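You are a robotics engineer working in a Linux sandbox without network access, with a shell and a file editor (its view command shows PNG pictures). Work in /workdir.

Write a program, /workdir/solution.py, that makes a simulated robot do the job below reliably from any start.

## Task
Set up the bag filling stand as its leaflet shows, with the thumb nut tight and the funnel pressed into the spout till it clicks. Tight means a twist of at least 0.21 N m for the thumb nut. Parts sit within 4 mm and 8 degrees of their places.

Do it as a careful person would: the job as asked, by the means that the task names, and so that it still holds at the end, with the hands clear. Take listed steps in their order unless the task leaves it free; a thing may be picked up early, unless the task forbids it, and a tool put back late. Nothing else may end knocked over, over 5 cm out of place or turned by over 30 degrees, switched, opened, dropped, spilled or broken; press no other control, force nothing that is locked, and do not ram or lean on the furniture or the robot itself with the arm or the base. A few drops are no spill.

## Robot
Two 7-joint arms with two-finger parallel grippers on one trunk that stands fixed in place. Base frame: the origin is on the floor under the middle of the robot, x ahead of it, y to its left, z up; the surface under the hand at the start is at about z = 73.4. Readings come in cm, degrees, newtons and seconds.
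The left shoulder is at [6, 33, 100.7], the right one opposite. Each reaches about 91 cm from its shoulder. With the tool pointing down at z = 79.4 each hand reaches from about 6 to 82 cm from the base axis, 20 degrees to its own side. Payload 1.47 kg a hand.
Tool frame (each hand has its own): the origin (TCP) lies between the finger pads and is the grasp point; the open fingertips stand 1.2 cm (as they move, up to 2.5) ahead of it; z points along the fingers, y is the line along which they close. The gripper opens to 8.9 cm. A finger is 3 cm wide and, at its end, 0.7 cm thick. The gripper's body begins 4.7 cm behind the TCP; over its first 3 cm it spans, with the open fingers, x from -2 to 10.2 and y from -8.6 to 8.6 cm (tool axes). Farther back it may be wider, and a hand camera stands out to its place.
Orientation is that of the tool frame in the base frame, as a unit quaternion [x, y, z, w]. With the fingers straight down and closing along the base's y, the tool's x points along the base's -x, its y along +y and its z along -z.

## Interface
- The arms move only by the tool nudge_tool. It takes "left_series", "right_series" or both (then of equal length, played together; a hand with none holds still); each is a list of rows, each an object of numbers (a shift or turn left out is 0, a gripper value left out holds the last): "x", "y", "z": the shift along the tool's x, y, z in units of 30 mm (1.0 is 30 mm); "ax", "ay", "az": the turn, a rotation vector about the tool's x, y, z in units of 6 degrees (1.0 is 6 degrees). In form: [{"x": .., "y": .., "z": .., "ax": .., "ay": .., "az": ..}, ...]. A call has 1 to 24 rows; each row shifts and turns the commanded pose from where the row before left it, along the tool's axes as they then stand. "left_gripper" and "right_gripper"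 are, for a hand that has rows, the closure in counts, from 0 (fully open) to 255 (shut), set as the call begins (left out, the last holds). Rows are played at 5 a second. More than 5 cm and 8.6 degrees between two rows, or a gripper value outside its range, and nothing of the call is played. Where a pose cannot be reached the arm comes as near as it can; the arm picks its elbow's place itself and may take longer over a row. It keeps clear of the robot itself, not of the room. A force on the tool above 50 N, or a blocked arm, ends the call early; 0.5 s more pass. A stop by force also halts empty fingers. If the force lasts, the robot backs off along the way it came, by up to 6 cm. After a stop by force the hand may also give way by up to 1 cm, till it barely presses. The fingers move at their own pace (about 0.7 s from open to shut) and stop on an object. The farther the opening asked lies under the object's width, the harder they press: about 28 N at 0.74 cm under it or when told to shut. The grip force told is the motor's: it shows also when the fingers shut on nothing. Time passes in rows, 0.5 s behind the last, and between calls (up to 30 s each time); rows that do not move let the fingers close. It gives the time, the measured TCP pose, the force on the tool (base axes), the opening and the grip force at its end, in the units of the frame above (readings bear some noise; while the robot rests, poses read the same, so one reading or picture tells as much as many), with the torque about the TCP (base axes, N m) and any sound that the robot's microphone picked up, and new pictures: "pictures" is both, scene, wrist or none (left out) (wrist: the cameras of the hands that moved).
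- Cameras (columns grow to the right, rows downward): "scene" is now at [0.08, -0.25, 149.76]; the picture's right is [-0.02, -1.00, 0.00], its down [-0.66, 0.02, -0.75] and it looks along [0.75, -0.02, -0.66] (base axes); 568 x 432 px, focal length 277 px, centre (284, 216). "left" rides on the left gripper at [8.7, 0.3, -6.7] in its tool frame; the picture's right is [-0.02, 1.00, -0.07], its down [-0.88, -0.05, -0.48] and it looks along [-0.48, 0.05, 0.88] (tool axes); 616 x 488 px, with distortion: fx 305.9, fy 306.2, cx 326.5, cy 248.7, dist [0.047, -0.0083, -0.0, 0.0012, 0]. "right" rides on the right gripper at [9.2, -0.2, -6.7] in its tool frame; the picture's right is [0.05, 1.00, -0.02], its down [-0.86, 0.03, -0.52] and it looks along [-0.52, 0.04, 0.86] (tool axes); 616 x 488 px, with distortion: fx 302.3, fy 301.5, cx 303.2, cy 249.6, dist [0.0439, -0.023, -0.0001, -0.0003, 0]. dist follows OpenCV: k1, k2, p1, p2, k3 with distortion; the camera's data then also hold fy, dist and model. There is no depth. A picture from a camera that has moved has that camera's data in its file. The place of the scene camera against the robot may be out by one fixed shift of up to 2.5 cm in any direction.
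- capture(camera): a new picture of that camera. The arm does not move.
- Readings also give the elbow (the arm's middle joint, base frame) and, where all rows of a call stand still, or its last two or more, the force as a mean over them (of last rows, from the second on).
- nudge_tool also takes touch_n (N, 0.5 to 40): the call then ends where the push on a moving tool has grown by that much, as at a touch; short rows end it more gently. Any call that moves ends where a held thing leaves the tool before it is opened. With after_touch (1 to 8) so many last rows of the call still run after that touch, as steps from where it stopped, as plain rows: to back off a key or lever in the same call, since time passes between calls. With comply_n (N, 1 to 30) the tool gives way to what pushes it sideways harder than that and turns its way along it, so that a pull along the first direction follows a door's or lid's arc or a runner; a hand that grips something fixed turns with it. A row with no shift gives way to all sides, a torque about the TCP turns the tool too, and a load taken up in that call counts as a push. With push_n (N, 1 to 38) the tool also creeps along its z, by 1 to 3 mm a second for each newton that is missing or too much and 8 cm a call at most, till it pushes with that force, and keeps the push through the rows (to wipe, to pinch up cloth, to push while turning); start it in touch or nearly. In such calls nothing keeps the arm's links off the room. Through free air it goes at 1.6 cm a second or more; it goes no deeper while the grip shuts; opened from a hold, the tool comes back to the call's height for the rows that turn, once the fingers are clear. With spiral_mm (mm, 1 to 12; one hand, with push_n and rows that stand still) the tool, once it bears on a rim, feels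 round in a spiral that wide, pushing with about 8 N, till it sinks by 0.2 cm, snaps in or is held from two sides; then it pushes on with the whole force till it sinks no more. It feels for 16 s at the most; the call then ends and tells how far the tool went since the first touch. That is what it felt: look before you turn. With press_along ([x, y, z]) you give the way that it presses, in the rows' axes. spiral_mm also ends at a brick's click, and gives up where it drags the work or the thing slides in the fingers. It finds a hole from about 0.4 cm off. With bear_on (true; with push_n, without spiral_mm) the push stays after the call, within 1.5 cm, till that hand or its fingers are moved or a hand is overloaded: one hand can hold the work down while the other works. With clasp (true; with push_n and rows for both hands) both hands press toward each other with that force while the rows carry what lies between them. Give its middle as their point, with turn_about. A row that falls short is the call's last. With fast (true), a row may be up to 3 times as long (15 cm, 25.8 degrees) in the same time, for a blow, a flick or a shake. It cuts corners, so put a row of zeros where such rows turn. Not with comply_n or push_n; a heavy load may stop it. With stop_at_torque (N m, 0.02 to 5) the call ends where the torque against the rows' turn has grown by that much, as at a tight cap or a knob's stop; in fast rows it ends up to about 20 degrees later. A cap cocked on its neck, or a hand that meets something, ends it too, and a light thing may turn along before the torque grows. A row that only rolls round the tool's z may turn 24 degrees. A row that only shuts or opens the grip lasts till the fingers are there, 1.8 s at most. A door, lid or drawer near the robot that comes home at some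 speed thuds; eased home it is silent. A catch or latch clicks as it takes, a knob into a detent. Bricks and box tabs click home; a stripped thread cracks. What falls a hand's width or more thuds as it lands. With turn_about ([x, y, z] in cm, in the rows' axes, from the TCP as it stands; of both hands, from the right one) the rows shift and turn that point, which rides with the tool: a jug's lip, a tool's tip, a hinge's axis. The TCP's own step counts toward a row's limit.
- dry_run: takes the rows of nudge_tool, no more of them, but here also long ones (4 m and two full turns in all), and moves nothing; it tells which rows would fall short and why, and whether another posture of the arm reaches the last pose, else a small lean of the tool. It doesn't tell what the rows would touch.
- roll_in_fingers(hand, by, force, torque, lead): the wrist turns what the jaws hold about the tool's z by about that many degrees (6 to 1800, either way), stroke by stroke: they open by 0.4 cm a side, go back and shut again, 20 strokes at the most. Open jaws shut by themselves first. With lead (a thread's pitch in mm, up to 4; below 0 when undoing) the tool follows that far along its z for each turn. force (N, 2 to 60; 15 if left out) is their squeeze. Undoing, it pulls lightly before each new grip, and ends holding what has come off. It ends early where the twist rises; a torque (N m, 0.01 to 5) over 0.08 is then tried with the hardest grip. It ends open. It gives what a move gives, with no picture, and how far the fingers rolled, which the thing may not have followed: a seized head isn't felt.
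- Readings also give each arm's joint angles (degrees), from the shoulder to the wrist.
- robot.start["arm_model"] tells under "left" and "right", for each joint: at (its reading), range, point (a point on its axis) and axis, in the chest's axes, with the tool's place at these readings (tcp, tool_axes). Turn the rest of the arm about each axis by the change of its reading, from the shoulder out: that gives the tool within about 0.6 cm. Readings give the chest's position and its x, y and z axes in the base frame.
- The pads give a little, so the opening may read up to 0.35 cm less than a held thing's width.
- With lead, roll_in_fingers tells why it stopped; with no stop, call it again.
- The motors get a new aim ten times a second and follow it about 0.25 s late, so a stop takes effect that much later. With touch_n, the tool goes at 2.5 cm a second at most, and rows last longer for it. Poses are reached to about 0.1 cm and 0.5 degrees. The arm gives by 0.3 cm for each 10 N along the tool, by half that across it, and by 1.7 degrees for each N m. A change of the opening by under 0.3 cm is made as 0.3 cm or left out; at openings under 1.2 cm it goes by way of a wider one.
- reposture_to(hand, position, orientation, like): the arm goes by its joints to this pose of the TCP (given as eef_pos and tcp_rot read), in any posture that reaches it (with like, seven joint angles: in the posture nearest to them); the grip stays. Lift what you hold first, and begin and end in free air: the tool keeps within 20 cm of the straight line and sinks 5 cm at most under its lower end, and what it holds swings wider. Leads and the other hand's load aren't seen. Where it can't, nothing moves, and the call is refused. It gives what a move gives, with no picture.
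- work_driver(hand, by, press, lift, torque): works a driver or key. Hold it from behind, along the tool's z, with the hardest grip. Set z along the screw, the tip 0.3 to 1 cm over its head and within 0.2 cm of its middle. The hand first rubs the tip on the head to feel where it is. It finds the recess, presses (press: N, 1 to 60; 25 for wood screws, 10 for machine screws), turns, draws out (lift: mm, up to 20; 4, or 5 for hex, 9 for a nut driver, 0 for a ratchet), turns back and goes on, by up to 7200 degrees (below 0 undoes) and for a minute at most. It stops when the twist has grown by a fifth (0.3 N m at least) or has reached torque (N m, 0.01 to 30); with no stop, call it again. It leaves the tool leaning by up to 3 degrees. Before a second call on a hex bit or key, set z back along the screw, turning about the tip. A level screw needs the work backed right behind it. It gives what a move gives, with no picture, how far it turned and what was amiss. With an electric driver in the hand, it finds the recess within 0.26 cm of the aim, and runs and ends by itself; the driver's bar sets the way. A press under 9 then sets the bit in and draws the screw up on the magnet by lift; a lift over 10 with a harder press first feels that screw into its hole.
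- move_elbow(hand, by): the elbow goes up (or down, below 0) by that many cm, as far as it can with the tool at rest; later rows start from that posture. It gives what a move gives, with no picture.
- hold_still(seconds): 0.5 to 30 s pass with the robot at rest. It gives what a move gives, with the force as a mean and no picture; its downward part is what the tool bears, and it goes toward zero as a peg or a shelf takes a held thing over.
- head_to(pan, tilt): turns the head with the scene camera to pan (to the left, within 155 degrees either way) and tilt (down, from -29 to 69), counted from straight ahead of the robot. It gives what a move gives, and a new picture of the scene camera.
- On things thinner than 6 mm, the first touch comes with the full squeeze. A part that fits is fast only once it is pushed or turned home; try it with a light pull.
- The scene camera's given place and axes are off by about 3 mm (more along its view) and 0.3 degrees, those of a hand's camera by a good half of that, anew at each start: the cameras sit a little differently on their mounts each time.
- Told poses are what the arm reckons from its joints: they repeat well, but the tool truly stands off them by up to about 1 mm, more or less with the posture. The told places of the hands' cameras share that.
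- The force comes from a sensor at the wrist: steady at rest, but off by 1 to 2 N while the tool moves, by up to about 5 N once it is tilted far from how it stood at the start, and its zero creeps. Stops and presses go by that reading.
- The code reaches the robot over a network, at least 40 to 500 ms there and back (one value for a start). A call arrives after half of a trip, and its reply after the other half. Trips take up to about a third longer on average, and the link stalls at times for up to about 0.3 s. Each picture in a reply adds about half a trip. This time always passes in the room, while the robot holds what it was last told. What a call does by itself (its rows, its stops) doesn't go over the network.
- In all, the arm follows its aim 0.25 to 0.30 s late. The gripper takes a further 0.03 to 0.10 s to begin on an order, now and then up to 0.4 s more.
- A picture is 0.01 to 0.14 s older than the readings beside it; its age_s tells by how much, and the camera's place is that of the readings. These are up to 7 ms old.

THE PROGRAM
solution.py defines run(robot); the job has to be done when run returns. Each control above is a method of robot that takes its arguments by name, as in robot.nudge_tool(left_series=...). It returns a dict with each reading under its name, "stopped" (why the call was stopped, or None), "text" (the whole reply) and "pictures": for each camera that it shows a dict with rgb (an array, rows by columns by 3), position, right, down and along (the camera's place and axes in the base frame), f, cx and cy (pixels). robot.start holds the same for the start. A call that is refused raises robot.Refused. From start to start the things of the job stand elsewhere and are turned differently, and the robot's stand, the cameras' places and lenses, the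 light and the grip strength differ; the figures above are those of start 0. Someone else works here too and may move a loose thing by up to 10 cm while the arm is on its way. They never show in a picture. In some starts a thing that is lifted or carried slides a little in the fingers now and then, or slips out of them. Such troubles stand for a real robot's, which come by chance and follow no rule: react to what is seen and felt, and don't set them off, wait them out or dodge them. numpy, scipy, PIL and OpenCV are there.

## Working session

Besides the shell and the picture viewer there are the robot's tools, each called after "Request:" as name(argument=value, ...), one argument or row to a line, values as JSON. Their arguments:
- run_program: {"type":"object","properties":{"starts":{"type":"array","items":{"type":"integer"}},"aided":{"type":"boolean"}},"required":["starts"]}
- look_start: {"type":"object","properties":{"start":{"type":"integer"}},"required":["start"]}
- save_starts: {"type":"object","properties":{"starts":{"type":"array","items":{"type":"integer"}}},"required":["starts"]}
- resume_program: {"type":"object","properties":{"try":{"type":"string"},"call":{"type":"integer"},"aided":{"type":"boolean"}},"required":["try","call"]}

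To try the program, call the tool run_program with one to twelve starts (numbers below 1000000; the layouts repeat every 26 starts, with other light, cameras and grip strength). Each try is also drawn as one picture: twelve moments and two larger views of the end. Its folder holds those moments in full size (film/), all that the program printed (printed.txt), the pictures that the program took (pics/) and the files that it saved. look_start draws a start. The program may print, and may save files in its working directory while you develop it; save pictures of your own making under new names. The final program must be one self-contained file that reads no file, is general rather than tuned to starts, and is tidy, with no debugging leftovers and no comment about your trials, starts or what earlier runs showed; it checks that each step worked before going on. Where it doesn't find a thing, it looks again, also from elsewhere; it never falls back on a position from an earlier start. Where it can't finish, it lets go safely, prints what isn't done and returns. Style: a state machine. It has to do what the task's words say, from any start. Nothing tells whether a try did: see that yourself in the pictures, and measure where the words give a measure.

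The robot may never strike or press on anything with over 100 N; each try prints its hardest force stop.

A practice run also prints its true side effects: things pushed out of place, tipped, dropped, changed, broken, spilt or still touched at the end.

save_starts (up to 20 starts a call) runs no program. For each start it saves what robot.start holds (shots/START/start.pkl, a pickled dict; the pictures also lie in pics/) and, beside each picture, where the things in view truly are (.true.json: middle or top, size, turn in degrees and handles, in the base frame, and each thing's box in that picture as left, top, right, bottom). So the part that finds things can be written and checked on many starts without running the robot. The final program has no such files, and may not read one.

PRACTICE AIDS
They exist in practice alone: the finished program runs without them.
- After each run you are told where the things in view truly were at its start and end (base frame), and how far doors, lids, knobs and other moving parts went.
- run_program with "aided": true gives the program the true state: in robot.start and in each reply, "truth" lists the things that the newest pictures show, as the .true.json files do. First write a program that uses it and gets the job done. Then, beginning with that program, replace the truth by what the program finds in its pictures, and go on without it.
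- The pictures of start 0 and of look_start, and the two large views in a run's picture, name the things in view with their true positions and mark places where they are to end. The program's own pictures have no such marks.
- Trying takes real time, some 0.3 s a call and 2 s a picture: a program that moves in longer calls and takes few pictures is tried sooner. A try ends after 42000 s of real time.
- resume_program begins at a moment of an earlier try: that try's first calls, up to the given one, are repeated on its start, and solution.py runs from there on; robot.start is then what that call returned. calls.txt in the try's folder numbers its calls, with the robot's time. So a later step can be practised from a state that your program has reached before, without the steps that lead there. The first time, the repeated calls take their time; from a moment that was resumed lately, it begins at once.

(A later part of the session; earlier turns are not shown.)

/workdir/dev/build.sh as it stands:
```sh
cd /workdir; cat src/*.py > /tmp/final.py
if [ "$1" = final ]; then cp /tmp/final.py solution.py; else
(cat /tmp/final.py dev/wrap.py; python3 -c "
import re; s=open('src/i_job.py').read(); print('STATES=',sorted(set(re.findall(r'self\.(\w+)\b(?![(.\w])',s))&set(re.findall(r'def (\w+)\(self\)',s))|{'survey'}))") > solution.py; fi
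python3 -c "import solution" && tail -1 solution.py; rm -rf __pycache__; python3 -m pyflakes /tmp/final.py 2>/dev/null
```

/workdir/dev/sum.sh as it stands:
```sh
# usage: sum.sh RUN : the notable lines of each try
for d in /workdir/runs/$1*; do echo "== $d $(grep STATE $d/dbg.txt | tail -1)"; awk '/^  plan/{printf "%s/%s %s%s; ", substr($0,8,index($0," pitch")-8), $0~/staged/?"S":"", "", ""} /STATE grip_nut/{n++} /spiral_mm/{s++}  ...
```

```bash
cd /workdir && cat src/e_vision.py src/f_hand.py
```

```text
# ----------------------------------------------------------------------------
# Pictures, and fitting shapes to their edges
# ----------------------------------------------------------------------------

LIGHT_RED_YELLOW = np.float32([[1 / 3, 1 / 3, 1 / 3], [1, -1, 0], [0.5, 0.5, -1]])
NO_SCREENS = np.zeros((0, 4, 3))
RECOGNISED, CERTAIN = 0.38, 0.5
SLIDES = ((0, 0, 0), (0, .7, 0), (.6, .2, 0), (-.6, .2, 0), (0, .2, 12), (0, .2, -12), (0, .2, 25), (0, .2, -25))


def camera_pose(picture):
    axes = np.transpose([picture['right'], picture['down'], picture['along']])
    return frame(Rotation.from_matrix(axes).as_matrix(), picture['position'])


def blur(image, sigma):
    return cv2.GaussianBlur(image, (0, 0), sigma)


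def sample(image, pixels):
    """The image's values at a table of pixels; zero outside."""
    return cv2.remap(image, np.float32(pixels), None, cv2.INTER_LINEAR)


class View:
    """A hand camera's picture, freed of distortion and colour cast."""

    def __init__(self, hand, picture):
        self.hand, self.told = hand, camera_pose(picture)
        self.lens = np.array([[picture['f'], 0, picture['cx']],
                              [0, picture.get('fy', picture['f']), picture['cy']], [0, 0, 1]])
        self.size = picture['rgb'].shape[1::-1]
        source = cv2.initUndistortRectifyMap(self.lens, np.array(picture.get('dist', np.zeros(5)), float), None,
                                             self.lens, self.size, cv2.CV_32FC2)[0]
        rgb = cv2.remap(np.float32(picture['rgb']), source, None, cv2.INTER_CUBIC, borderMode=cv2.BORDER_REPLICATE)
        self.inside = np.uint8(((source > 2) & (source < np.array(self.size) - 3)).all(2))
        fingers = [apply(inv(hand.mount @ hand.correction), cuboid(*box)) for box in hand.boxes()[:8]]
        self.fingers, self.clear = np.concatenate(fingers), self.inside.copy()
        for box in fingers:
            cv2.fillConvexPoly(self.clear, cv2.convexHull(np.int32(self.pixels(box).reshape(-1, 2))), 0)
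        self.clear = cv2.erode(self.clear, np.ones((15, 15), np.uint8))
        rgb = np.maximum(rgb, 0) / np.maximum(np.median(rgb[self.clear > 0]), 10)
        rgb = rgb / self._cast(rgb)
        self.tones = np.log(rgb + 0.2) @ LIGHT_RED_YELLOW.T
        opposed = rgb @ LIGHT_RED_YELLOW.T
        smooth = np.dstack([blur(opposed[..., 0], 0.6), 0.8 * blur(opposed[..., 1:], 1.0)])
        gain = (self.inside / 32 / (blur(opposed[..., 0], 5) + 0.2))[..., None]
        dx, dy = gain * cv2.Scharr(smooth, -1, 1, 0), gain * cv2.Scharr(smooth, -1, 0, 1)
        self.tensor = np.float32(np.dstack([(dx * dx).sum(2), (dx * dy).sum(2), (dy * dy).sum(2)]))
        self.grain = np.sqrt(np.median((self.tensor[..., 0] + self.tensor[..., 2])[self.clear > 0]))

    def _cast(self, rgb):
        """The commonest tint, which is the table's."""
        tints = np.log(blur(rgb, 2)[::4, ::4][self.clear[::4, ::4] > 0] + 0.02)
        tints -= tints.mean(1, keepdims=True)
        dull = np.linalg.norm(tints, axis=1)
        return np.exp(np.median(tints[dull <= max(0.3, np.percentile(dull, 10))], axis=0))

    @property
    def pose(self):
        return self.told @ self.hand.correction

    def pixels(self, points):
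        """Where points given in the camera's frame show."""
        return points[..., :2] / np.maximum(points[..., 2:], 0.5) * self.lens.diagonal()[:2] + self.lens[:2, 2]

    def shows(self, points, screens):
        """Which of the points, in the camera's frame, are in the picture and behind neither a finger nor a screen."""
        pixels = self.pixels(points)
        shown = (points[:, 2] > 2) & ((pixels > 14) & (pixels < np.array(self.size) - 15)).all(1)
        shown[shown] = ~hidden(points[shown], np.concatenate([self.fingers, apply(inv(self.pose), screens)]))
        return shown

    def edges_of(self, shape, placement):
        """A placed shape's edge points: their indices, places, and normals and lengths in the picture."""
        index = shape.edges_seen_from(inv(placement)[:3, 3])
        points = apply(placement, shape.edge_points[index])
        ways = 100 * (self.pixels(points + 0.01 * shape.edge_ways[index] @ placement[:3, :3].T) - self.pixels(points))
        return index, points, unit(ways[:, ::-1] * [1, -1]), np.linalg.norm(ways, axis=1) * shape.edge_lengths[index]

    def contrast(self, normals, pixels=None):
        """How strongly an edge with that normal shows at each pixel, in units of a just visible one."""
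        xx, xy, yy = np.moveaxis(self.tensor if pixels is None else sample(self.tensor, pixels), -1, 0)
        x, y = np.moveaxis(normals, -1, 0)
        across = np.maximum(xx * x * x + 2 * xy * x * y + yy * y * y, 0)
        lengthwise = np.maximum(xx + yy - across, 0)
        return np.maximum(np.sqrt(across) - np.sqrt(lengthwise), 0) / np.hypot(0.008, 1.5 * self.grain)

    def edge_maps(self):
        """For eight normals: how much better an edge with that normal shows nearby than one across it."""
        maps = []
        for angle in np.arange(8) * np.pi / 8:
            contrast = np.float32(self.contrast(np.float32([np.cos(angle), np.sin(angle)])) * self.clear)
            maps.append(blur(cv2.dilate(contrast ** 2 / (contrast ** 2 + 1), np.ones((3, 3))), 1.0))
        return np.float16(maps - 0.7 * np.roll(maps, 4, axis=0))

    def paint(self, name):
        """Where the picture has that part's colour."""
        hue, stray, _ = PAINT[name]
        light, red, yellow = np.moveaxis(blur(self.tones, 0.7), -1, 0)
        if hue is None:
            return np.float32((np.hypot(red, yellow) < 0.3) & (light < (0 if name == SLEEVE else np.inf)))
        return np.float32((np.hypot(red, yellow) > 0.2) & (abs(wrap(np.degrees(np.arctan2(yellow, red)) - hue)) < stray))


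class Outline:
    """The visible edge points of a placed shape, each with the picture's edges that lie across from it."""

    def __init__(self, view, shape, placement, screens, reach):
        index, points, normals, lengths = view.edges_of(shape, placement)
        shown = view.shows(points, screens)
        self.share, self.index = shown.mean(), index[shown]
        self.points, self.pixels = shape.edge_points[self.index], view.pixels(points[shown])
        self.normals, self.weights = normals[shown], np.minimum(lengths[shown], 8)
        steps = np.arange(-np.ceil(reach) - 1, np.ceil(reach) + 2)
        profile = np.zeros((0, len(steps)))
        if shown.any():
            profile = view.contrast(self.normals[:, None], self.pixels[:, None] + steps[:, None] * self.normals[:, None])
        before, here, after = profile[:, :-2], profile[:, 1:-1], profile[:, 2:]
        peak = (here > before) & (here >= after)
        self.offsets = steps[1:-1] + peak * (after - before) / np.maximum(4 * here - 2 * (before + after), 1e-9)
        self.strengths = peak * here ** 2 / (here ** 2 + 1)

    def match(self, moved, tolerance):
        """For each point, moved by so many pixels: the offset of the likely edge, and how well it shows."""
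        likely = self.strengths * np.exp(-0.5 * ((self.offsets - np.reshape(moved, (-1, 1))) / tolerance) ** 2)
        return (likely ** 2 * self.offsets).sum(1) / ((likely ** 2).sum(1) + 1e-12), likely.max(1)


def adjust(sightings, place, spread, tolerances):
    """Finds the parameters, each of about its spread, at which place() lays the shapes on the pictures' edges.

    A sighting is a view, a shape and the quads that may screen it; place() gives the shapes in the cameras' frames.
    """
    spread = np.asarray(spread, float)
    state, eye = np.zeros(len(spread)), np.eye(len(spread))
    for tolerance in tolerances:
        placements = np.array(place(state * spread))
        slopes = np.array([place((state + 1e-3 * step) * spread) for step in eye]) - placements
        outlines, jacobians = [], []
        for (view, shape, screens), placement, slope in zip(sightings, placements, slopes.swapaxes(0, 1)):
            outline = Outline(view, shape, placement, screens, 3 * tolerance)
            moved = [view.pixels(apply(placement + change, outline.points)) - outline.pixels for change in slope]
            outlines.append(outline)
            jacobians.append(1e3 * (np.array(moved) * outline.normals).sum(2).T)
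        step = np.zeros(len(spread))
        for _ in range(5):
            stiffness, pull = eye.copy(), -state
            for outline, jacobian in zip(outlines, jacobians):
                offsets, support = outline.match(jacobian @ step, tolerance)
                weighted = jacobian.T * (outline.weights * support / (25 * tolerance ** 2))
                stiffness, pull = stiffness + weighted @ jacobian, pull + weighted @ offsets
            step = np.linalg.solve(stiffness, pull)
        state = state + step
    return state * spread


def refine(part, pose, views, screens, spread, tolerances):
    """The pose near the given one that fits the views best; spread is for shifts along and turns about x, y, z."""
    hub, to_cameras = apply(pose, part.hub), inv(np.array([view.pose for view in views]))
    change = adjust([(view, part.shape, screens) for view in views],
                    lambda change: to_cameras @ twist(change, hub) @ pose, spread, tolerances)
    return twist(change, hub) @ pose


def balanced(normals, lengths):
    """Weights for edge points, such that long edges in one direction do not outweigh all the others."""
    return lengths / ((normals @ normals.T) ** 8 @ lengths / lengths.sum() + 0.05)


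def likeness(part, pose, views, screens):
    """From 0 to 1: how well the views show the part's edges and colour at that pose."""
    seen, found, painted = [], [], []
    for view in views:
        placement = inv(view.pose) @ pose
        outline = Outline(view, part.shape, placement, screens, 4)
        skin = apply(placement, part.shape.skin[::1 + len(part.shape.skin) // 200])
        skin = skin[view.shows(skin, np.concatenate([screens, apply(pose, part.shape.quads)]))]
        if outline.share < 0.2 or not len(skin):
            continue
        tolerance = np.hypot(0.9, 0.04 * view.lens[0, 0] / np.linalg.norm(apply(placement, part.hub)))
        seen.append(outline.share)
        found.append(np.average(outline.match(0, tolerance)[1], weights=balanced(outline.normals, outline.weights)))
        painted.extend(sample(view.paint(part.name), view.pixels(skin)[None])[0])
    if not seen:
        return 0.0
    share, due = np.mean(painted), PAINT[part.name][2]
    colour = np.clip(min(share / (0.6 * due), 2 - (share - due) / 0.3), 0, 1)
    return float(np.dot(seen, found) / (sum(seen) + 0.1) * colour)


def stands_out(part, pose, views):
    """Whether the part's colour ends at its outline, as it does not on a larger thing of that colour."""
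    around = []
    for view in views:
        hull = cv2.convexHull(np.float32(view.pixels(apply(inv(view.pose) @ pose, part.shape.corners))))[:, 0]
        halo = (hull + 5 * unit(hull - hull.mean(0)))[None]
        around.extend(sample(view.paint(part.name), halo)[sample(view.clear, halo) > 0])
    hue, _, due = PAINT[part.name]
    return hue is None or sum(around) < 0.6 * due * len(around)


def fit_held(part, grip, view, screens):
    """The likeness and the pose in the tool's frame of a held part, which may have slid or swung between the pads."""
    tool, pads = view.told @ inv(view.hand.mount), 1.7 * Z

    def fit(guess, spread, tolerances, doubt):
        change = adjust([(view, part.shape, screens)],
                        lambda change: [inv(view.pose) @ tool @ twist(change, pads) @ guess], spread, tolerances)
        fitted = twist(change, pads) @ guess
        return likeness(part, tool @ fitted, [view], screens) - doubt, fitted

    fits = [fit(grip, (.1, .04, .06, 1, 1.5, 1), (6, 4, 2.5, 1.5, 1), 0),
            fit(grip, (.15, .1, .1, 3, 2, 1.5), (12, 8, 5, 3, 2, 1.2), 0.02)]
    fits += [fit(twist((x, 0, z, 0, angle, 0), pads) @ grip, (.4, .06, .4, 2, 8, 1.5), (12, 8, 5, 3, 2, 1.2), 0.08)
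             for x, z, angle in SLIDES]
    return max(fits, key=lambda entry: entry[0])


def proposals(part, rest, spots, view, edge_maps):
    """The few poses, with the part lying in that way on one of the spots, that suit the view's edges best."""
    to_camera = inv(view.pose)
    hubs = apply(to_camera, spots + apply(rest, part.hub))
    size = 0.5 * min(part.shape.radius, 5) * view.lens[0, 0] / max(view.pose[2, 3] - spots[0, 2], 10)
    hints = np.dstack([view.paint(part.name) / PAINT[part.name][2], 2 * np.float32(edge_maps).max(0)])
    likely = (sample(blur(hints * view.clear[..., None], size), view.pixels(hubs)[None])[0] > 0.25).all(1)
    spots = spots[likely & (hubs[:, 2] > 5)]
    tiles = np.unique(spots[:, :2] // 6, axis=0, return_inverse=True)[1].ravel()
    yaws = [0] if part.round and abs(rest[2, 2]) > 0.99 else range(0, 360, 12)
    found = []
    for tile, yaw in itertools.product(set(tiles), yaws):
        members = spots[tiles == tile]
        pose = shift(members.mean(0)) @ turn(Z * yaw) @ rest
        index, points, normals, lengths = view.edges_of(part.shape, to_camera @ pose)
        weights = np.cumsum(balanced(normals, lengths))
        chosen = np.searchsorted(weights, (np.arange(80) + 0.5) / 80 * weights[-1])
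        offsets = members - members.mean(0)
        pixels = view.pixels(points[chosen] + (offsets @ to_camera[:3, :3].T)[:, None])
        columns, rows = np.moveaxis(np.clip(np.rint(pixels), 0, np.array(view.size) - 1).astype(int), -1, 0)
        bins = np.rint(np.arctan2(normals[chosen, 1], normals[chosen, 0]) * 8 / np.pi).astype(int) % 8
        scores = edge_maps[bins, rows, columns].mean(1, dtype=float)
        found.append((scores.max(), shift(offsets[scores.argmax()]) @ pose))
    return distinct(part, found, 3 if len(yaws) == 1 else 8)


def distinct(part, scored_poses, count):
    """The best of the scored poses, leaving out those that nearly repeat a better one."""
    kept = []
    marks = part.hub + np.array([0 * Z, 3 * Z] + ([] if part.round else [4 * X]))
    for score, pose in sorted(scored_poses, key=lambda entry: -entry[0]):
        if len(kept) < count and all(np.abs(apply(pose - other, marks)).max() > 1.5 for _, other in kept):
            kept.append((score, pose))
    return kept


def stereo_points(view, others, table):
    """Points of the things that stand on the table, from sweeping a level plane through the views."""
    def detail(picture):
        fine = blur(picture.tones, 0.8) - blur(picture.tones, 3)
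        fine[..., 1:] *= 0.4
        energy = np.sqrt(blur((fine ** 2).sum(2), 3))
        return fine / (energy + 0.02)[..., None], energy

    (reference, energy), details = detail(view), [detail(other)[0] for other in others]
    rays = view.pose[:3, :3] @ inv(view.lens)
    drops = 1 / np.linspace(1 / (view.pose[2, 3] - table + 2), 1 / 14, 100)
    costs = np.empty((len(drops), *energy[::2, ::2].shape), np.float32)
    for cost, drop in zip(costs, drops):
        total, count = 0.25, 0.5
        for other, fine in zip(others, details):
            baseline = view.pose[:3, 3] - other.pose[:3, 3]
            mapping = other.lens @ other.pose[:3, :3].T @ (np.eye(3) - np.outer(baseline, Z) / drop) @ rays
            warped, clear = (cv2.warpPerspective(image, mapping, view.size, flags=cv2.INTER_LINEAR | cv2.WARP_INVERSE_MAP)
                             for image in (fine, other.clear))
            difference = cv2.transform(cv2.absdiff(warped, reference) ** 2, np.ones((1, 3)))
            total = total + (cv2.blur(difference, (11, 11)) * clear)[::2, ::2]
            count = count + clear[::2, ::2]
        cost[:] = total / count
    best, least = costs.argmin(0), costs.min(0)
    costs[abs(np.arange(len(drops), dtype=np.int8)[:, None, None] - np.int8(best)) < 4] = np.inf
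    sure = (least < 0.22) & (costs.min(0) > 1.6 * least) & ((energy > 0.02) & (view.clear > 0))[::2, ::2]
    sure &= (view.tensor[::2, ::2, [0, 2]].sum(2) > (0.01 + 2 * view.grain) ** 2) & (best < len(drops) - 1)
    rows, columns = np.nonzero(sure)
    ways = np.c_[2 * columns, 2 * rows, np.ones(len(rows))] @ rays.T
    points = view.pose[:3, 3] - ways / ways[:, 2:] * drops[best[sure], None]
    points = points[(points[:, 2] > table + 0.7) & (ways[:, 2] < -0.3)]
    return points[cKDTree(points).query_ball_point(points, 1.5, return_length=True) >= 8]


# ----------------------------------------------------------------------------
# Moving a hand
# ----------------------------------------------------------------------------

class Setback(Exception):
    """A step did not go as meant; the state machine decides how to go on."""


GIVE = np.array([0.025, 0.025, 0.04])
FINGERS_DOWN = frame(np.diag([1., -1, -1]))


def tool_pose(position, yaw, lean=(0, 0, 0)):
    """Fingers down with the camera toward yaw, then leant by a level rotation vector."""
    return shift(position) @ turn(lean) @ turn(Z * yaw) @ FINGERS_DOWN


def yaw_and_lean(pose):
    lean = swing(-Z, pose[:3, 2])
    return heading((turn(-lean) @ pose)[:3, 0]), lean


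def between(start, goal, step=4.0, extra_turns=0):
    """Poses from just after start to goal, near enough to each other to be rows."""
    (yaw, lean), (end_yaw, end_lean) = yaw_and_lean(start), yaw_and_lean(goal)
    way, spin, tip = goal[:3, 3] - start[:3, 3], wrap(end_yaw - yaw) + 360 * extra_turns, end_lean - lean
    count = int(max(np.linalg.norm(way) / step, (abs(spin) + np.linalg.norm(tip)) / 8.2)) + 1
    return [tool_pose(start[:3, 3] + t * way, yaw + t * spin, lean + t * tip)
            for t in np.arange(1, count + 1) / count]


class Link:
    """The robot's controls, with the newest readings and the sounds heard."""

    def __init__(self, robot):
        self.robot, self.readings, self.sounds = robot, robot.start, []

    def call(self, control, **arguments):
        try:
            reply = getattr(self.robot, control)(**arguments)
        except self.robot.Refused as refusal:
            raise Setback(f'{control} was refused: {refusal}') from refusal
        if 'left_eef_pos' in reply:
            self.readings = reply
        self.sounds.append(str(reply.get('heard', '')))
        return reply

    def heard(self, *sounds):
        return any(sound in heard for sound in sounds for heard in self.sounds)


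class Hand:
    """One arm with its gripper and camera, the part that it holds, and that part's pose in the tool's frame."""

    def __init__(self, link, side):
        self.link, self.side = link, side
        start = link.robot.start
        chest = frame(np.transpose(start['chest axes']), start['chest position'])
        self.arm = Arm(start['arm_model'][side], chest)
        picture = start['pictures'].get(side) or link.call('capture', camera=side)['pictures'][side]
        self.mount = inv(self.pose) @ camera_pose(picture)
        self.correction, self.zero = np.eye(4), np.zeros(6)
        self.part = self.grip = None
        self.outward = np.sign(self.arm.shoulder[1])
        self.parking = tool_pose(self.arm.shoulder + (28, 24 * self.outward, 4), 0)
        self.halt = tool_pose(self.arm.shoulder + (50, -10 * self.outward, 7), 0)

    def reading(self, name):
        return np.array(self.link.readings[f'{self.side}_{name}'], float)

    @property
    def pose(self):
        return frame(Rotation.from_quat(self.reading('tcp_rot')).as_matrix(), self.reading('eef_pos'))

    @property
    def opening(self):
        return float(self.reading('width'))

    def boxes(self, opening=None):
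        return gripper_boxes(self.opening if opening is None else opening, self.mount[:3, 3])

    def load(self):
        return apply(self.grip, self.part.shape.skin) if self.part else None

    def rows(self, poses):
        steps = [inv(a) @ b for a, b in zip([self.pose, *poses], poses)]
        return [dict(zip(('x', 'y', 'z', 'ax', 'ay', 'az'), np.r_[step[:3, 3] / 3, turn_vector(step) / 6].tolist()))
                for step in steps]

    def play(self, poses, opening=None, **options):
        """Runs through the poses and gives the last reply; ends at the first stop."""
        rows = self.rows(poses)
        if opening is not None:
            options[f'{self.side}_gripper'] = int(np.clip(round(255 * (1 - opening / FULL_OPENING)), 0, 255))
        for first in range(0, len(rows), 24):
            reply = self.link.call('nudge_tool', **{f'{self.side}_series': rows[first:first + 24]}, **options)
            if reply['stopped']:
                break
        if self.part and not self.holds_something():
            raise Setback(f'the {self.part.name} has slipped out of the fingers')
        return reply

    def move(self, goal, step=4.0, **options):
        return self.play(between(self.pose, goal, step), **options)

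    def lower(self, depth, force):
        """Goes down by that depth, slowly toward the end, or until it touches with that force."""
        near, end = (shift(-way * Z) @ self.pose for way in (max(depth - 1.6, 0), depth))
        return self.play(between(self.pose, near, 0.3) + between(near, end, 0.17), touch_n=force)

    def bear(self, force, poses, **options):
        """Runs through the poses while pressing down with that force."""
        return self.play(poses, push_n=force, press_along=(-self.pose[2, :3]).tolist(), **options)

    def settle(self, goal, tolerance=0.09):
        """Goes to a nearby goal and takes up what the joints' friction left over."""
        for _ in range(3):
            error = inv(self.pose) @ goal
            if max(np.linalg.norm(error[:3, 3]), np.linalg.norm(turn_vector(error)) / 8) > tolerance:
                self.move(goal, 1.0)

    def look(self):
        return View(self, self.link.call('capture', camera=self.side)['pictures'][self.side])

    def camera_at(self, eye, yaw, lean):
        """The tool pose of that yaw and lean which puts the camera at the eye."""
        pose = tool_pose((0, 0, 0), yaw, lean)
        return shift(eye - apply(pose, self.mount[:3, 3])) @ pose

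    def looking_at(self, point, distance, yaw, lean):
        sight = (tool_pose((0, 0, 0), yaw, lean) @ self.mount)[:3, :3] @ unit((0, -0.1, 1))
        return self.camera_at(point - distance * sight, yaw, lean)

    def tare(self):
        self.zero = np.r_[self.force + self.zero[:3], self.reading('wrist_torque')]

    @property
    def force(self):
        steady = self.link.readings.get(f'{self.side}_mean force') is not None
        return self.reading('mean force' if steady else 'ft_force') - self.zero[:3]

    def torque_about(self, point):
        return self.reading('wrist_torque') - self.zero[3:] + np.cross(self.pose[:3, 3] - point, self.force) / 100

    def relax(self):
        """Gives way until the tool presses on nothing."""
        for _ in range(7):
            if np.linalg.norm(self.force) > 2:
                self.play([shift(GIVE * self.force) @ self.pose] * 4)

    def holds_something(self):
        return self.opening > 0.25 and self.reading('grip_force') > 8

    def set_opening(self, opening):
        return self.play([self.pose], opening)

    def let_go(self):
        """Takes the strain off the fingers, opens them a little and draws them back."""
        part, self.part = self.part, None
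        self.relax()
        if part:
            part.pose = self.pose @ self.grip
        self.set_opening(self.opening + RELEASE)
        self.move(self.within_reach(self.pose @ shift(-BACK_OFF * Z), 0.7), 1.0)

    def can_follow(self, poses, margin):
        track = self.arm.follow(self.reading('joint angles'), [self.pose, *poses])
        spare = np.minimum(track - self.arm.limits[:, 0], self.arm.limits[:, 1] - track)
        return bool((spare >= np.minimum(margin, spare[0] - 2)).all() and np.abs(np.diff(track, axis=0)).max() < 28)

    def straighten(self, space):
        """Where there is room, brings a strayed elbow straight up, and so the joints well within their ranges."""
        pose, joints = self.pose, self.reading('joint angles')
        posture = self.arm.posture(pose)
        way = [self.arm.forward(angles)[0] for angles in np.linspace(joints, posture, 8)]
        if (np.abs(posture - joints).max() > 30 and abs(posture[6]) < 130 and pose[2, 3] > space.table + 12
                and min(space.gap(step, self.boxes(), self.load()) for step in way) > 2.5):
            with contextlib.suppress(Setback):
                self.link.call('reposture_to', hand=self.side, position=pose[:3, 3].tolist(), like=posture.tolist(),
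                               orientation=Rotation.from_matrix(pose[:3, :3]).as_quat().tolist())

    def within_reach(self, pose, slack=1.0):
        """The pose, drawn toward the shoulder as far as it takes to reach it."""
        inward = unit((self.arm.shoulder - pose[:3, 3]) * [1, 1, 0])
        for _ in range(4):
            pose = shift(inward * max(0, slack - self.arm.slack(pose))) @ pose
        return pose
```

```bash
cd /workdir && cat src/g_planner.py src/h_world.py
```

```text
# ----------------------------------------------------------------------------
# Free space: ways to travel, to take a part and to put it down
# ----------------------------------------------------------------------------

class Space:
    """The table and the points above it that a hand and its load must keep off."""

    def __init__(self, table, points):
        self.table, self.points, self.tree = table, points, cKDTree(points)

    def gap(self, pose, boxes, load=None):
        """The least distance of the gripper and its load (points in the tool's frame) from things."""
        near = self.points[self.tree.query_ball_point(apply(pose, -13 * Z), 28)]
        gap = gap_to_boxes(apply(inv(pose), near), boxes)
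        if load is not None:
            load = apply(pose, load)
            gap = min(gap, self.tree.query(load, distance_upper_bound=4)[0].min(), load[:, 2].min() - self.table)
        return gap

    def over_table(self, pose, boxes):
        """Whether the fingers are off the table and the rest of the hand well off it."""
        heights = pose[2, 3] + (boxes * pose[2, :3]).min(1).sum(1) - self.table
        return heights[[0, 1, 4, 5]].min() > 0.1 and np.delete(heights, [0, 1, 4, 5]).min() > 1.0

    def route(self, hand, goal, opening, clearance, margin):
        """The lowest way up, across and down to the goal with that clearance, and that margin in the joints.

        From under something, the way up begins with a step aside.
        """
        start, boxes, load = hand.pose, hand.boxes(max(hand.opening, opening or 0)), hand.load()
        ends = [min(0.6, self.gap(pose, boxes, load) - 0.4) for pose in (start, goal)]
        if ends[1] < -0.7:
            return None
        slack = min(1.5, hand.arm.slack(start), hand.arm.slack(goal))
        covered = min(self.gap(shift(rise * Z) @ start, boxes, load) for rise in range(1, 16)) < ends[0]
        asides = [[]] + [between(start, shift(5 * way) @ start, 1.5) for way in (-X, Y, -Y, X) if covered]
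        for aside, height, turns in itertools.product(asides, self.table + np.arange(6, 46, 3), (0, 1, -1)):
            foot = [start, *aside][-1]
            over = [shift(Z * max(0, height - pose[2, 3])) @ pose for pose in (foot, goal)]
            legs = [aside + between(foot, over[0], 3.2), between(*over, 3.8, turns), between(over[1], goal, 3.2)]
            if len(legs[1]) > 55:
                continue
            legs = [[hand.within_reach(pose, slack) for pose in leg] for leg in legs]
            needs = [ends[0]] * len(legs[0]) + [clearance] * len(legs[1]) + [ends[1]] * len(legs[2])
            path = sum(legs, [])
            if all(self.gap(pose, boxes, load) >= need for pose, need in zip(path, needs)) and hand.can_follow(path, margin):
                return path
        return None

    def best_pose(self, hand, poses, opening, rise=0.0, extra=0.0, least_gap=0.15):
        """The cost and index of the best of the tool poses, each to be left backward and reached from above."""
        arm, boxes, most_lean = hand.arm, hand.boxes(opening), 73 if hand.part else 66
        variants = np.array([poses, poses @ shift(-BACK_OFF * Z), shift(rise * Z) @ poses])
        slack, roll = arm.slack(variants), np.abs(arm.roll(variants)).max(0)
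        lean = np.degrees(np.arccos(np.clip(-poses[:, 2, 2], -1, 1)))
        costs = (extra + (lean / 35) ** 2 + (roll / 160) ** 4 + np.maximum(0, 1 - slack.min(0) / 5) ** 2 * 3
                 + np.maximum(0, slack.max(0) - 32) / 8)
        costs[(slack.min(0) < 1.0) | (slack.max(0) > 44) | (roll > arm.ROLL_LIMIT) | (lean > most_lean)] = np.inf
        best = np.inf, None
        for index in np.argsort(costs):
            if costs[index] >= best[0]:
                break
            if not self.over_table(poses[index], boxes):
                continue
            swept = boxes - np.array([BACK_OFF * Z, 0 * Z])
            gap = self.gap(poses[index], swept)
            cost = costs[index] + 4 * max(0, 1 - gap / 3) ** 2
            if gap > least_gap and cost < best[0]:
                best = cost, index
        return best


# ----------------------------------------------------------------------------
# What is where
# ----------------------------------------------------------------------------

TABLE_ABOUT = 73.4
FARTHEST_MOVE = 13
NO_POINTS = np.zeros((0, 3))


def thinned(points, spacing):
    return points[np.unique(np.floor(points / spacing), axis=0, return_index=True)[1]]


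def clear_of(part, points):
    """Which of the points are neither on nor under the part."""
    skin = part.skin()
    return (cKDTree(skin[:, :2]).query(points[:, :2])[0] > 1.3) | (points[:, 2] > skin[:, 2].max() + 2)


def leaning_panels(points, table):
    """Points all over the leaflets that lean back behind the work, of which stereo sees only some print."""
    def leans_back(normal):
        return (abs(abs(normal[..., 2]) - 0.37) < 0.2) & (normal[..., 0] * np.sign(normal[..., 2]) < -0.7)

    random, panels = np.random.default_rng(0), [NO_POINTS]
    while len(points) > 50:
        a, b, c = points[random.integers(len(points), size=(3, 6000))]
        normals = unit(np.cross(b - a, c - a))
        leaning = leans_back(normals)
        near = abs(normals[leaning] @ points.T - (normals * a).sum(1)[leaning, None]) < 0.5
        if near.sum(1).max(initial=0) < 70:
            break
        on = points[near[near.sum(1).argmax()]]
        middle, normal = on.mean(0), np.linalg.svd(on - on.mean(0), full_matrices=False)[2][2]
        level = unit(np.cross(normal, Z))
        rising = np.cross(level, normal) / np.cross(level, normal)[2]
        span = np.sort((on - middle) @ level)
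        span = max(np.split(span, np.flatnonzero(np.diff(span) > 9) + 1), key=len)
        aside, behind = (points - middle) @ level, (middle - points) @ normal * np.sign(normal[2])
        abreast = (aside > span[0] - 1) & (aside < span[-1] + 1)
        if leans_back(normal) and np.ptp(on[:, 2]) > 3 and (abreast & (abs(behind - 5) < 3)).sum() < len(span) / 8:
            panels.append([middle + u * level + (table + height - middle[2]) * rising
                           for u in np.arange(span[0] - 1, span[-1] + 1.5) for height in range(26)])
        points = points[(abs(behind) > 1.5) | ~abreast]
    return np.concatenate(panels)


class World:
    """The table, the stand as far as it is built, the loose parts and the other things."""

    def __init__(self):
        self.table, self.scale = TABLE_ABOUT, 1.0
        self.parts = {name: Part(name, self.scale) for name in PIECES}
        self.fitted, self.clutter = [BASE], NO_POINTS

    def missing(self):
        """The parts still to be found, the largest first, since it may hide a smaller one."""
        return sorted((part for part in self.parts.values() if not part.found), key=lambda part: -part.shape.radius)

    def others(self, *parts):
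        return [other for other in self.parts.values() if other.found and other not in parts]

    def screens(self, part, pose):
        """The faces of the other parts, were this one at that pose; what is fitted to the base goes with it."""
        quads = [NO_SCREENS]
        for other in self.others(part):
            carried = part.name == BASE and other.name in self.fitted
            quads.append(apply(pose @ inv(part.pose) @ other.pose if carried else other.pose, other.shape.quads))
        return np.concatenate(quads)

    def space(self, *without):
        """The free space without those parts. A base that has gone missing is taken to be where it last was."""
        parts = [part for part in {self.parts[BASE], *self.others(*without)} if part.pose is not None]
        return Space(self.table, np.concatenate([self.clutter] + [part.skin() for part in parts]))

    def seat(self, part):
        return self.parts[part.host].pose @ part.seat

    def put(self, part, pose):
        """Notes where a part is; what is fitted to the base goes with it."""
        for name in self.fitted[1:] if part.name == BASE else ():
            self.parts[name].pose = pose @ inv(part.pose) @ self.parts[name].pose
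        part.pose, part.found = pose, True

    def in_sight(self, part, views):
        """The largest share of the part that one of the views would show."""
        screens = self.screens(part, part.pose)
        return max((view.shows(apply(inv(view.pose), part.skin()[::7]), screens).mean() for view in views), default=0)

    def scored(self, part, pose, views):
        return likeness(part, pose, views, self.screens(part, pose)), pose

    def fit(self, part, pose, views, spread, tolerances=(6, 4, 2.5, 1.5, 1)):
        return self.scored(part, refine(part, pose, views, self.screens(part, pose), spread, tolerances), views)

    def rest(self, part, pose, views):
        """The likeness and pose of the part near that pose: flat on the table, unless it clearly lies otherwise."""
        flat = self.fit(part, part.grounded(part.nearest_rest(pose)[1], self.table), views, (.7, .7, 0, 0, 0, 6))
        if part.name == BASE:
            return flat
        score, free = self.fit(part, pose, views, (.7, .7, .7, 6, 6, 6))
        if self.sunk(part, flat[1]):
            return score * (not self.sunk(part, free)), free
        return flat if self.sunk(part, free) or score < flat[0] + 0.08 else (score - 0.08, free)

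    def ground(self, points):
        """The height of the table, or of the base's plate, under each point."""
        base = self.parts[BASE]
        over_plate = abs(apply(inv(base.pose), points) - base.shape.middle) < base.shape.high - base.shape.middle - 0.4
        return self.table + self.scale * PLATE * over_plate[:, :2].all(1)

    def sunk(self, part, pose):
        skin = apply(pose, part.shape.skin)
        return bool((skin[:, 2] < self.ground(skin) - 0.4).any())

    def unexplained(self, part, view):
        """The view's edge maps without the edges of the other parts."""
        known = np.zeros_like(view.clear)
        for other in self.others(part):
            columns, rows = np.int32(Outline(view, other.shape, inv(view.pose) @ other.pose, NO_SCREENS, 1).pixels.T)
            known[rows, columns] = 1
        return view.edge_maps * (cv2.dilate(known, np.ones((9, 9))) == 0)

    def candidates(self, part, views, key_views, middle, radius, tumbled=False):
        """The likeliest poses of the part within that radius of the middle, lying flat or else tumbled anyhow."""
        steps, found = np.arange(-radius, radius, 0.6), []
        spots = np.array([(middle[0] + x, middle[1] + y, self.table)
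                          for x in steps for y in steps if x * x + y * y < radius ** 2])
        rests, spread = part.rests, (1, 1, .7, 0, 0, 8)
        if part.name != BASE:
            spots[:, 2] = self.ground(spots)
            rests, spread = (part.tumbles(), (1, 1, 1, 10, 10, 10)) if tumbled else (rests, (1, 1, .05, 0, 0, 8))
        for view in key_views:
            edge_maps = self.unexplained(part, view)
            proposed = sum((proposals(part, rest, spots, view, edge_maps) for rest in rests), [])
            found += [self.fit(part, pose, [view], spread, (8, 5, 3, 2, 1.2)) for _, pose in distinct(part, proposed, 30)]
        found = [self.fit(part, pose, views, spread, (5, 3, 2, 1.2)) for _, pose in distinct(part, found, 8)]
        if all(score < CERTAIN + 0.05 for score, _ in found):
            found += [self.fit(part, shift(0.7 * aside) @ pose, views, spread, (3, 2, 1.2))
                      for _, pose in distinct(part, found, 3) for aside in (X, -X, Y, -Y)]
        return distinct(part, [entry for entry in found if stands_out(part, entry[1], views)], 3)

    def locate_base(self, views, key_views, middle, radius):
        """Looks for the bare base, which tells the table's height, and tells whether it is there."""
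        base = self.parts[BASE]
        for score, pose in self.candidates(base, views, key_views, middle, radius):
            if score > RECOGNISED:
                self.put(base, pose)
                self.table = pose[2, 3]
                return True
        return False

    def locate(self, part, views, key_views, middle, radius, needed, tumbled=False):
        """Looks for the part and tells whether it is there. Where other things stand, it has to show better."""
        clutter, found = cKDTree(self.clutter), []
        for _, pose in self.candidates(part, views, key_views, middle, radius, tumbled):
            score, pose = self.rest(part, pose, views)
            found.append((score - 0.1 * ((clutter.query(apply(pose, part.shape.skin))[0] < 0.8).mean() > 0.3), pose))
        for score, pose in distinct(part, found, 1):
            if score > needed:
                self.put(part, pose)
                self.clutter = self.clutter[clear_of(part, self.clutter)]
                return True
        return False

    def track(self, part, views):
        """Brings a loose part's pose up to date from close views, or marks it as missing."""
        score, part.pose = self.rest(part, part.pose, views)
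        part.found = score > RECOGNISED
        if score < CERTAIN:
            self.locate(part, views, views[-1:], part.place(), FARTHEST_MOVE, max(score + 0.05, RECOGNISED))
        return part.found

    def track_held(self, view):
        """Brings up to date how a part sits in the fingers of the hand that looks, and tells whether it shows."""
        hand, part = view.hand, view.hand.part
        score, grip = fit_held(part, hand.grip, view, self.screens(part, part.pose))
        seen = score > 0.7 * RECOGNISED
        hand.grip = grip if seen else hand.grip
        part.pose = hand.pose @ hand.grip
        return seen

    def notice_moves(self, view, but):
        """Follows the loose parts that the view shows away from their places, and tells whether there were any."""
        moved = False
        for part in self.others(but, *(self.parts[name] for name in self.fitted)):
            if self.in_sight(part, [view]) > 0.7 and self.scored(part, part.pose, [view])[0] < 0.6 * RECOGNISED:
                moved |= self.locate(part, [view], [view], part.place(), FARTHEST_MOVE, CERTAIN)
        return moved

    def track_stand(self, views):
        """Brings the stand's pose and the ring arm's swing on the post up to date, or marks the stand as missing."""
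        base, parts = self.parts[BASE], [self.parts[name] for name in self.fitted]

        def poses(x, y, yaw, swung):
            return [twist((x, y, 0, 0, 0, yaw), base.place()) @ turn(Z * swung * (part.name in SWINGING), base.pose[:3, 3])
                    @ part.pose for part in parts]

        change = adjust([(view, part.shape, self.screens(part, part.pose)) for part in parts for view in views],
                        lambda change: [inv(view.pose) @ pose for pose in poses(*change) for view in views],
                        (.4, .4, 2, 2), (6, 4, 2.5, 1.5, 1))
        for part, pose in zip(parts, poses(*change)):
            part.pose = pose
        base.found = (any(self.scored(part, part.pose, views)[0] > RECOGNISED for part in parts)
                      or all(self.in_sight(part, views) < 0.4 for part in parts))
        return base.found

    def seated(self, part, views):
        """Measures a part on the stand and tells whether it has gone into its place."""
        score, pose = self.fit(part, part.pose, views, (.3, .3, .3, 4, 4, 4), (8, 5, 3, 2, 1.2, 1))
        part.pose, part.found = closest(pose @ part.symmetries, self.seat(part)), score > 0.8 * RECOGNISED
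        offset = part.pose[:3, 3] - self.seat(part)[:3, 3]
        return bool(part.found and np.linalg.norm(offset[:2]) < 0.35 and abs(offset[2]) < 0.2 + min(part.entry / 3, 0.5)
                    and angle_between(part.pose[:3, 2], Z) < (10 if part.name == RING_ARM else 6))

    def track_nut(self, views):
        """Brings up to date how far down the stud the nut is and how it is turned, or marks it as missing."""
        self.track_stand(views)
        nut, post = self.parts[NUT], self.parts[BASE].pose[:3, 3]
        upright = shift((post - nut.place()) * [1, 1, 0]) @ nut.nearest_rest(nut.pose)[1]
        score, nut.pose = self.fit(nut, upright, views, (.03, .03, .2, 0, 0, 8))
        nut.found = score > 0.8 * RECOGNISED
        return nut.found

    def nut_gap(self):
        return self.parts[NUT].place()[2] - self.table - self.scale * (ARM_TOP + NUT_HEIGHT / 2)

    def calibrate(self, hands, views):
        """Adjusts the cameras' mounts, the table's height, the parts' size and their places all together."""
        parts = self.others()

        def unpack(change):
            sized = np.diag([1 + change[0]] * 3 + [1])
            mounts = {hand: twist(change[2 + 6 * i:8 + 6 * i]) for i, hand in enumerate(hands)}
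            poses = [twist((x, y, change[1], 0, 0, yaw), part.place()) @ part.grounded(part.pose, self.table)
                     for part, (x, y, yaw) in zip(parts, change[14:].reshape(-1, 3))]
            return sized, mounts, poses

        def place(change):
            sized, mounts, poses = unpack(change)
            to_cameras = inv(np.array([view.told @ mounts[view.hand] for view in views]))
            return np.concatenate([to_cameras @ pose @ sized for pose in poses])

        change = adjust([(view, part.shape, self.screens(part, part.pose)) for part in parts for view in views], place,
                        [.03, 1] + [.2, .2, .3, .3, .3, .3] * 2 + [.4, .4, 2] * len(parts), (5, 3, 2, 1.5, 1, .8))
        _, mounts, poses = unpack(change)
        self.scale, self.table = self.scale * (1 + change[0]), self.table + change[1]
        self.parts = {name: Part(name, self.scale) for name in PIECES}
        for hand in hands:
            hand.correction = mounts[hand]
        for part, pose in zip(parts, poses):
            self.put(self.parts[part.name], pose)

    def map_clutter(self, points):
        """Keeps the stereo points that belong to no part, as columns that reach down to the table."""
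        points = thinned(points[points[:, 2] > self.table + 1], 0.6)
        for part in self.others():
            points = points[clear_of(part, points)]
        points = points[cKDTree(points).query_ball_point(points, 2.0, return_length=True) >= 7]
        columns = np.concatenate([points - drop * Z for drop in range(30)])
        self.clutter = np.r_[thinned(columns[columns[:, 2] > self.table], 0.7), leaning_panels(points, self.table)]


# ----------------------------------------------------------------------------
# Choosing the hand and the hold
# ----------------------------------------------------------------------------

PRESS_OPENING, PRESS_HEIGHT = 1.0, 3.3
AWKWARD, DRAG, NEAREST_SPOT = 9.0, 6, 38

Plan = collections.namedtuple('Plan', 'cost hand hold take target')
Stroke = collections.namedtuple('Stroke', 'hand hold first sweep')


def free_spot(world, part):
    """A roomy spot on the table before the stand that both hands reach."""
    base, things = world.parts[BASE].place(), cKDTree(world.space(part).points[:, :2])
    spots = base[:2] + np.array(list(itertools.product(range(-24, 1, 2), range(-26, 27, 2))))
    spots = spots[spots[:, 0] > NEAREST_SPOT]
    costs = np.maximum(0, 13 - things.query(spots)[0]) + np.linalg.norm(spots - (46, 0.5 * base[1]), axis=1) / 6
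    return np.r_[spots[costs.argmin()], world.table]


def table_targets(world, part, ways):
    """Poses in which the part may be put down, upright or in a second way halfway, and what each leaves to do."""
    spot, targets, costs = shift(free_spot(world, part)) @ turn(Z * heading(world.seat(part)[:3, 0])), [], []
    for index, rest in enumerate([part.rests[0], shift(0.6 * Z) @ part.halfway][:ways]):
        for yaw in range(-180, 180, 15) if index or not part.round else [0]:
            targets.extend(spot @ turn(Z * yaw) @ rest @ part.symmetries)
            costs += [AWKWARD * index + (0 if part.round else abs(yaw) / 60)] * len(part.symmetries)
    return np.array(targets), np.array(costs)


def plan_transfer(world, hands, part, failed_takes):
    """How to take the part to its seat or, where that is awkward, first to a better place on the table."""
    space, seats = world.space(part), world.seat(part) @ part.symmetries

    @functools.cache
    def taking(hand, index):
        poses = part.pose @ part.symmetries @ part.holds[index].pose
        shunned = sum(2.0 * (apart(poses, failed) < 3) for failed in failed_takes)
        cost, best = space.best_pose(hand, poses, part.holds[index].opening, 3, shunned)
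        return cost, poses[best]

    def best_plan(targets, extra, rise, limit):
        best = Plan(limit, None, None, None, None)
        for (index, hold), hand in itertools.product(enumerate(part.holds), hands):
            if hold.cost < best.cost and (hold.fits or targets is not seats):
                cost, take = taking(hand, index)
                if hold.cost + cost < best.cost:
                    more, target = space.best_pose(hand, targets @ hold.pose, hold.width + RELEASE, rise, extra)
                    if hold.cost + cost + more < best.cost:
                        best = Plan(hold.cost + cost + more, hand, hold, take, None if targets is seats else targets[target])
        return best

    plan = best_plan(seats, 0, part.entry + HOVER, np.inf)
    rest = part.nearest_rest(part.pose)[0]
    well_placed = plan.hand and rest == 0 and np.linalg.norm((part.place() - free_spot(world, part))[:2]) < 4
    if plan.cost > AWKWARD and not well_placed:
        staged = best_plan(*table_targets(world, part, 2 if rest else 1), 3, plan.cost - 3)
        plan = staged if staged.hand else plan
    return plan


def plan_drag(world, hands, part):
    """The hand, the tool pose that sets shut fingers on the part's top, and the level way that leads into the open."""
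    space, skin, middle, spot = world.space(part), part.skin(), part.place(), free_spot(world, part)
    top = skin[(skin[:, 2] - np.linalg.norm((skin - middle)[:, :2], axis=1)).argmax()]
    poses = np.array([tool_pose(top, yaw, lean) @ shift(-finger_reach(0) * Z)
                      for yaw in range(0, 360, 20) for lean in (0 * Y, -20 * Y, -40 * Y, 25 * X, -25 * X)])
    best, steps = (np.inf, None), range(DRAG + 1)
    for way in (turn(Z * angle)[:3, 0] for angle in range(0, 360, 20)):
        gaps = [space.tree.query(skin + 0.6 * Z + step * way)[0].min() for step in steps]
        cost = 2 * max(0, 6 - gaps[-1]) + np.linalg.norm(middle + DRAG * way - spot)
        if min(gaps) > min(0.5, gaps[0] - 0.1) and cost < best[0] and middle[0] + 2 * DRAG * way[0] > NEAREST_SPOT:
            swept = Space(space.table, np.concatenate([space.points - step * way for step in steps[::2]]))
            for hand in hands:
                more, index = swept.best_pose(hand, poses, 0, 3)
                if cost + more < best[0]:
                    best = cost + more, (hand, poses[index], DRAG * way)
    if not best[1]:
        raise Setback(f'neither hand can take or shift the {part.name} as it lies')
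    return best[1]


def plan_stroke(world, hands):
    """The hand, hold and starting pose with which the nut can be turned farthest in one go."""
    nut, options = world.parts[NUT], []
    space = world.space(nut)
    seat = shift((nut.place()[2] - apply(world.seat(nut), nut.hub)[2]) * Z) @ world.seat(nut)
    for hand, hold in itertools.product(hands, [hold for hold in nut.holds if hold.cost <= 3]):
        poses = np.array([seat @ turn(-Z * angle) @ hold.pose for angle in range(0, 360, 12)])
        boxes = hand.boxes(hold.opening)
        free = ((hand.arm.slack(poses) > 1.5) & (hand.arm.slack(poses @ shift(-BACK_OFF * Z)) > 0.7)
                & (abs(hand.arm.roll(poses)) < 140) & [space.gap(pose, boxes) > 0.1 for pose in poses])
        for first in range(len(poses)):
            sweep = 12 * np.argmin(np.r_[np.roll(free, -first), False]) - 48
            options.append((sweep - 20 * hold.cost, Stroke(hand, hold, turn(-18 * Z, seat[:3, 3]) @ poses[first], sweep)))
    stroke = max(options, key=lambda option: option[0])[1]
    if stroke.sweep < 24:
        raise Setback('neither hand has room to turn the thumb nut')
    return stroke


def plan_press(world, hands):
    """The hand and tool pose that put the finger ends into the funnel's throat."""
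    funnel = world.parts[FUNNEL]
    throat, space = apply(funnel.pose, world.scale * PRESS_HEIGHT * Z), world.space(funnel, world.parts[SPOUT])
    poses = np.array([tool_pose(throat, yaw) @ turn(pitch * Y) @ shift(-finger_reach(PRESS_OPENING) * Z)
                      for yaw in range(0, 360, 15) for pitch in range(-24, 25, 6)])
    _, index, hand = min(((*space.best_pose(hand, poses, PRESS_OPENING, 6), hand) for hand in hands),
                         key=lambda entry: entry[0])
    if index is None:
        raise Setback('neither hand reaches into the funnel')
    return hand, poses[index]
```

```bash
cd /workdir && cat dev/cfg.py && cat dev/wrap.py | head -70 && sh dev/build.sh && cat dev/sum.sh
```

```text
SAVE=('choose','carry','align','insert','inspect','grip_nut','press_funnel','recover','reach_nut','tighten_nut','check_stand','take','check_nut')
RESUME=('014_start2',49,'carry')
LIMIT=3600

# ---- development wrapper
import pickle, time, os, sys, traceback, glob
np.set_printoptions(precision=2,suppress=True,linewidth=200)
TN={BASE:'filling stand base',FUNNEL:'filling funnel'}
_T0=time.time(); _LIMIT=[1500]; _T={}; _N=[0]; _L=[None]
def dbg(*a):
    if _L[0] is None: _L[0]=open('dbg.txt','w')
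    _print(*a,file=_L[0],flush=True)
_print=print
def print(*a): _print(*a); dbg('>>',*a)
_call=Link.call
def call(self,control,**a):
    if time.time()-_T0>_LIMIT[0]: raise RuntimeError('watchdog')
    rep=_call(self,control,**a); _N[0]+=1
    for o in rep.get('truth') or []: _T[o['name']]=dict(o,n=_N[0])
    if _T.get(TN[BASE],{}).get('n')==_N[0]: dbg('BASE',*_T[TN[BASE]]['centre'][:2],_T[TN[BASE]]['yaw'])
    ex={k:(v[15:110] if k=='stopped' else v) for k,v in rep.items() if v is not None and not k.startswith(('left_','right_','chest','head','stopped in')) and 'joints allow' not in k and k not in('text','truth','pictures','t')}
    if control!='capture':
        s='left' if 'left_series' in a or a.get('hand')=='left' else 'right'; r=self.readings
        dbg('    #%d t%.0f %s %s rows%d'%(_N[0],r['t'],sys._getframe(2).f_code.co_name,s[0],len(a.get(s+'_series',[]))),{k:v for k,v in a.items() if 'series' not in k and k!='press_along'},r[s+'_eef_pos'],'F',r.get(s+'_mean force') or r[s+'_ft_force'],'T',r[s+'_wrist_torque'],'w',r[s+'_width'],r[s+'_grip_force'],ex or '',*(['q',np.int32(r[s+'_joint angles'])] if sys._getframe(2).f_code.co_name=='travel' else []))
    else: dbg('    #%d capture'%_N[0])
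    return rep
Link.call=call
def err(p,pose=None):
    o=_T.get(TN.get(p.name,p.name)); pose=p.pose if pose is None else pose
    if pose is None: return ''
    if not o or o['n']<_N[0]: return '%s at %s tilt %.1f'%(p.name,apply(pose,p.shape.middle),angle_between(pose[:3,2],Z))
    return '%s err %s tilt %.1f/%s'%(p.name,apply(pose,p.shape.middle)-o['centre'],angle_between(pose[:3,2],Z),o['tilt'])+('' if p.round else ' yaw %.1f/%s'%(wrap(heading(pose[:3,0])-90),o['yaw']))
_fh=fit_held
def fit_held(part,grip,views,scr):
    t=time.time(); sc,g=_fh(part,grip,views,scr); d=g@inv(grip); dbg('  held %.2f'%sc,'d',apply(d,1.7*Z)-1.7*Z,turn_vector(d),err(part,views.hand.pose@g),'%.1fs'%(time.time()-t)); return sc,g
def _wrapw(name):
    f=getattr(World,name)
    def g(self,*a,**k):
        t=time.time(); r=f(self,*a,**k); p=a[0] if isinstance(a[0],Part) else self.parts[NUT if 'nut' in name else BASE]; V=a[1] if isinstance(a[0],Part) or name=='calibrate' else a[0]
        dbg('  '+name,r,p.name,'like %.2f'%(self.scored(p,p.pose,V)[0] if p.pose is not None else 0),err(p),'%.1fs'%(time.time()-t),*(['scale %.3f table %.2f'%(self.scale,self.table)] if name=='calibrate' else ['offset',p.pose[:3,3]-self.seat(p)[:3,3]] if name=='seated' else ['gap %.2f'%self.nut_gap()] if name=='track_nut' else [])); return r
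    setattr(World,name,g)
for _n in('locate','track','track_stand','track_nut','calibrate','seated','locate_base'):
    if hasattr(World,_n): _wrapw(_n)
_pt=plan_transfer
def plan_transfer(*a):
    t=time.time(); p=_pt(*a); p.hand and dbg('  plan',a[2].name,'%.1f'%p.cost,p.hand.side,'pitch %.0f'%angle_between(p.hold.pose[:3,2],-Z),'yaw/lean',*yaw_and_lean(p.take),'staged' if p.target is not None else '','%.1fs'%(time.time()-t)); return p
class _P(pickle.Pickler):
    def persistent_id(s,o): return 'link' if isinstance(o,Link) else ('c',o.__name__) if isinstance(o,type) and globals().get(o.__name__) is o else None
def run(robot):
    global _T0
    _T0=t0=time.time(); job=Job(robot); state=job.survey; cfg={}
    exec(open('/workdir/dev/cfg.py').read(),globals(),cfg); _LIMIT[0]=cfg.get('LIMIT',1500)
    if robot.start['t']>1:
        class U(pickle.Unpickler):
            def persistent_load(s,i): return job.link if i=='link' else globals()[i[1]]
        f=glob.glob('/workdir/runs/%s/st_%03d_*.pkl'%cfg['RESUME'][:2]); f=[x for x in f if cfg['RESUME'][2] in x][0]
        job.__dict__.update(U(open(f,'rb')).load()); state=getattr(job,cfg['RESUME'][2]); _N[0]=cfg['RESUME'][1]+_N[0]
    if cfg.get('DROP'):
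        todo=list(cfg['DROP']); rnd=np.random.default_rng(); _play=Hand.play
        def play(h,poses,opening=None,**o):
            if h.part and h.part.name in todo and sys._getframe(2).f_code.co_name=='carry':
                todo.remove(h.part.name); k=max(1,len(poses)-int(rnd.integers(0,5))); dbg('FORCED DROP',h.part.name,k,len(poses))
                _play(h,poses[:k]); return _play(h,[h.pose,shift(rnd.normal(size=3)*[.5,.5,0])@h.pose],h.opening+1.5)
            return _play(h,poses,opening,**o)
        Hand.play=play
    def traced(f):
        def g():
            dbg('STATE',f.__name__,'call',_N[0],'real %.0f'%(time.time()-t0))
            if f.__name__ in cfg['SAVE']: _P(open('st_%03d_%s.pkl'%(_N[0],f.__name__),'wb')).dump(dict({k:v for k,v in job.__dict__.items() if not callable(v)},_readings={k:v for k,v in job.link.readings.items() if k!='pictures'}))
            if 'HOOK' in cfg and cfg['HOOK'](job,f.__name__): return None
            return f()
        return g
    first=state.__name__
STATES= ['align', 'approach', 'carry', 'check_nut', 'check_stand', 'choose', 'drag', 'grip_nut', 'insert', 'inspect', 'press_funnel', 'put_back', 'reach_nut', 'recover', 'search', 'set_down', 'survey', 'swing_back', 'take', 'tighten_nut', 'touch_funnel', 'turn_nut']
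```

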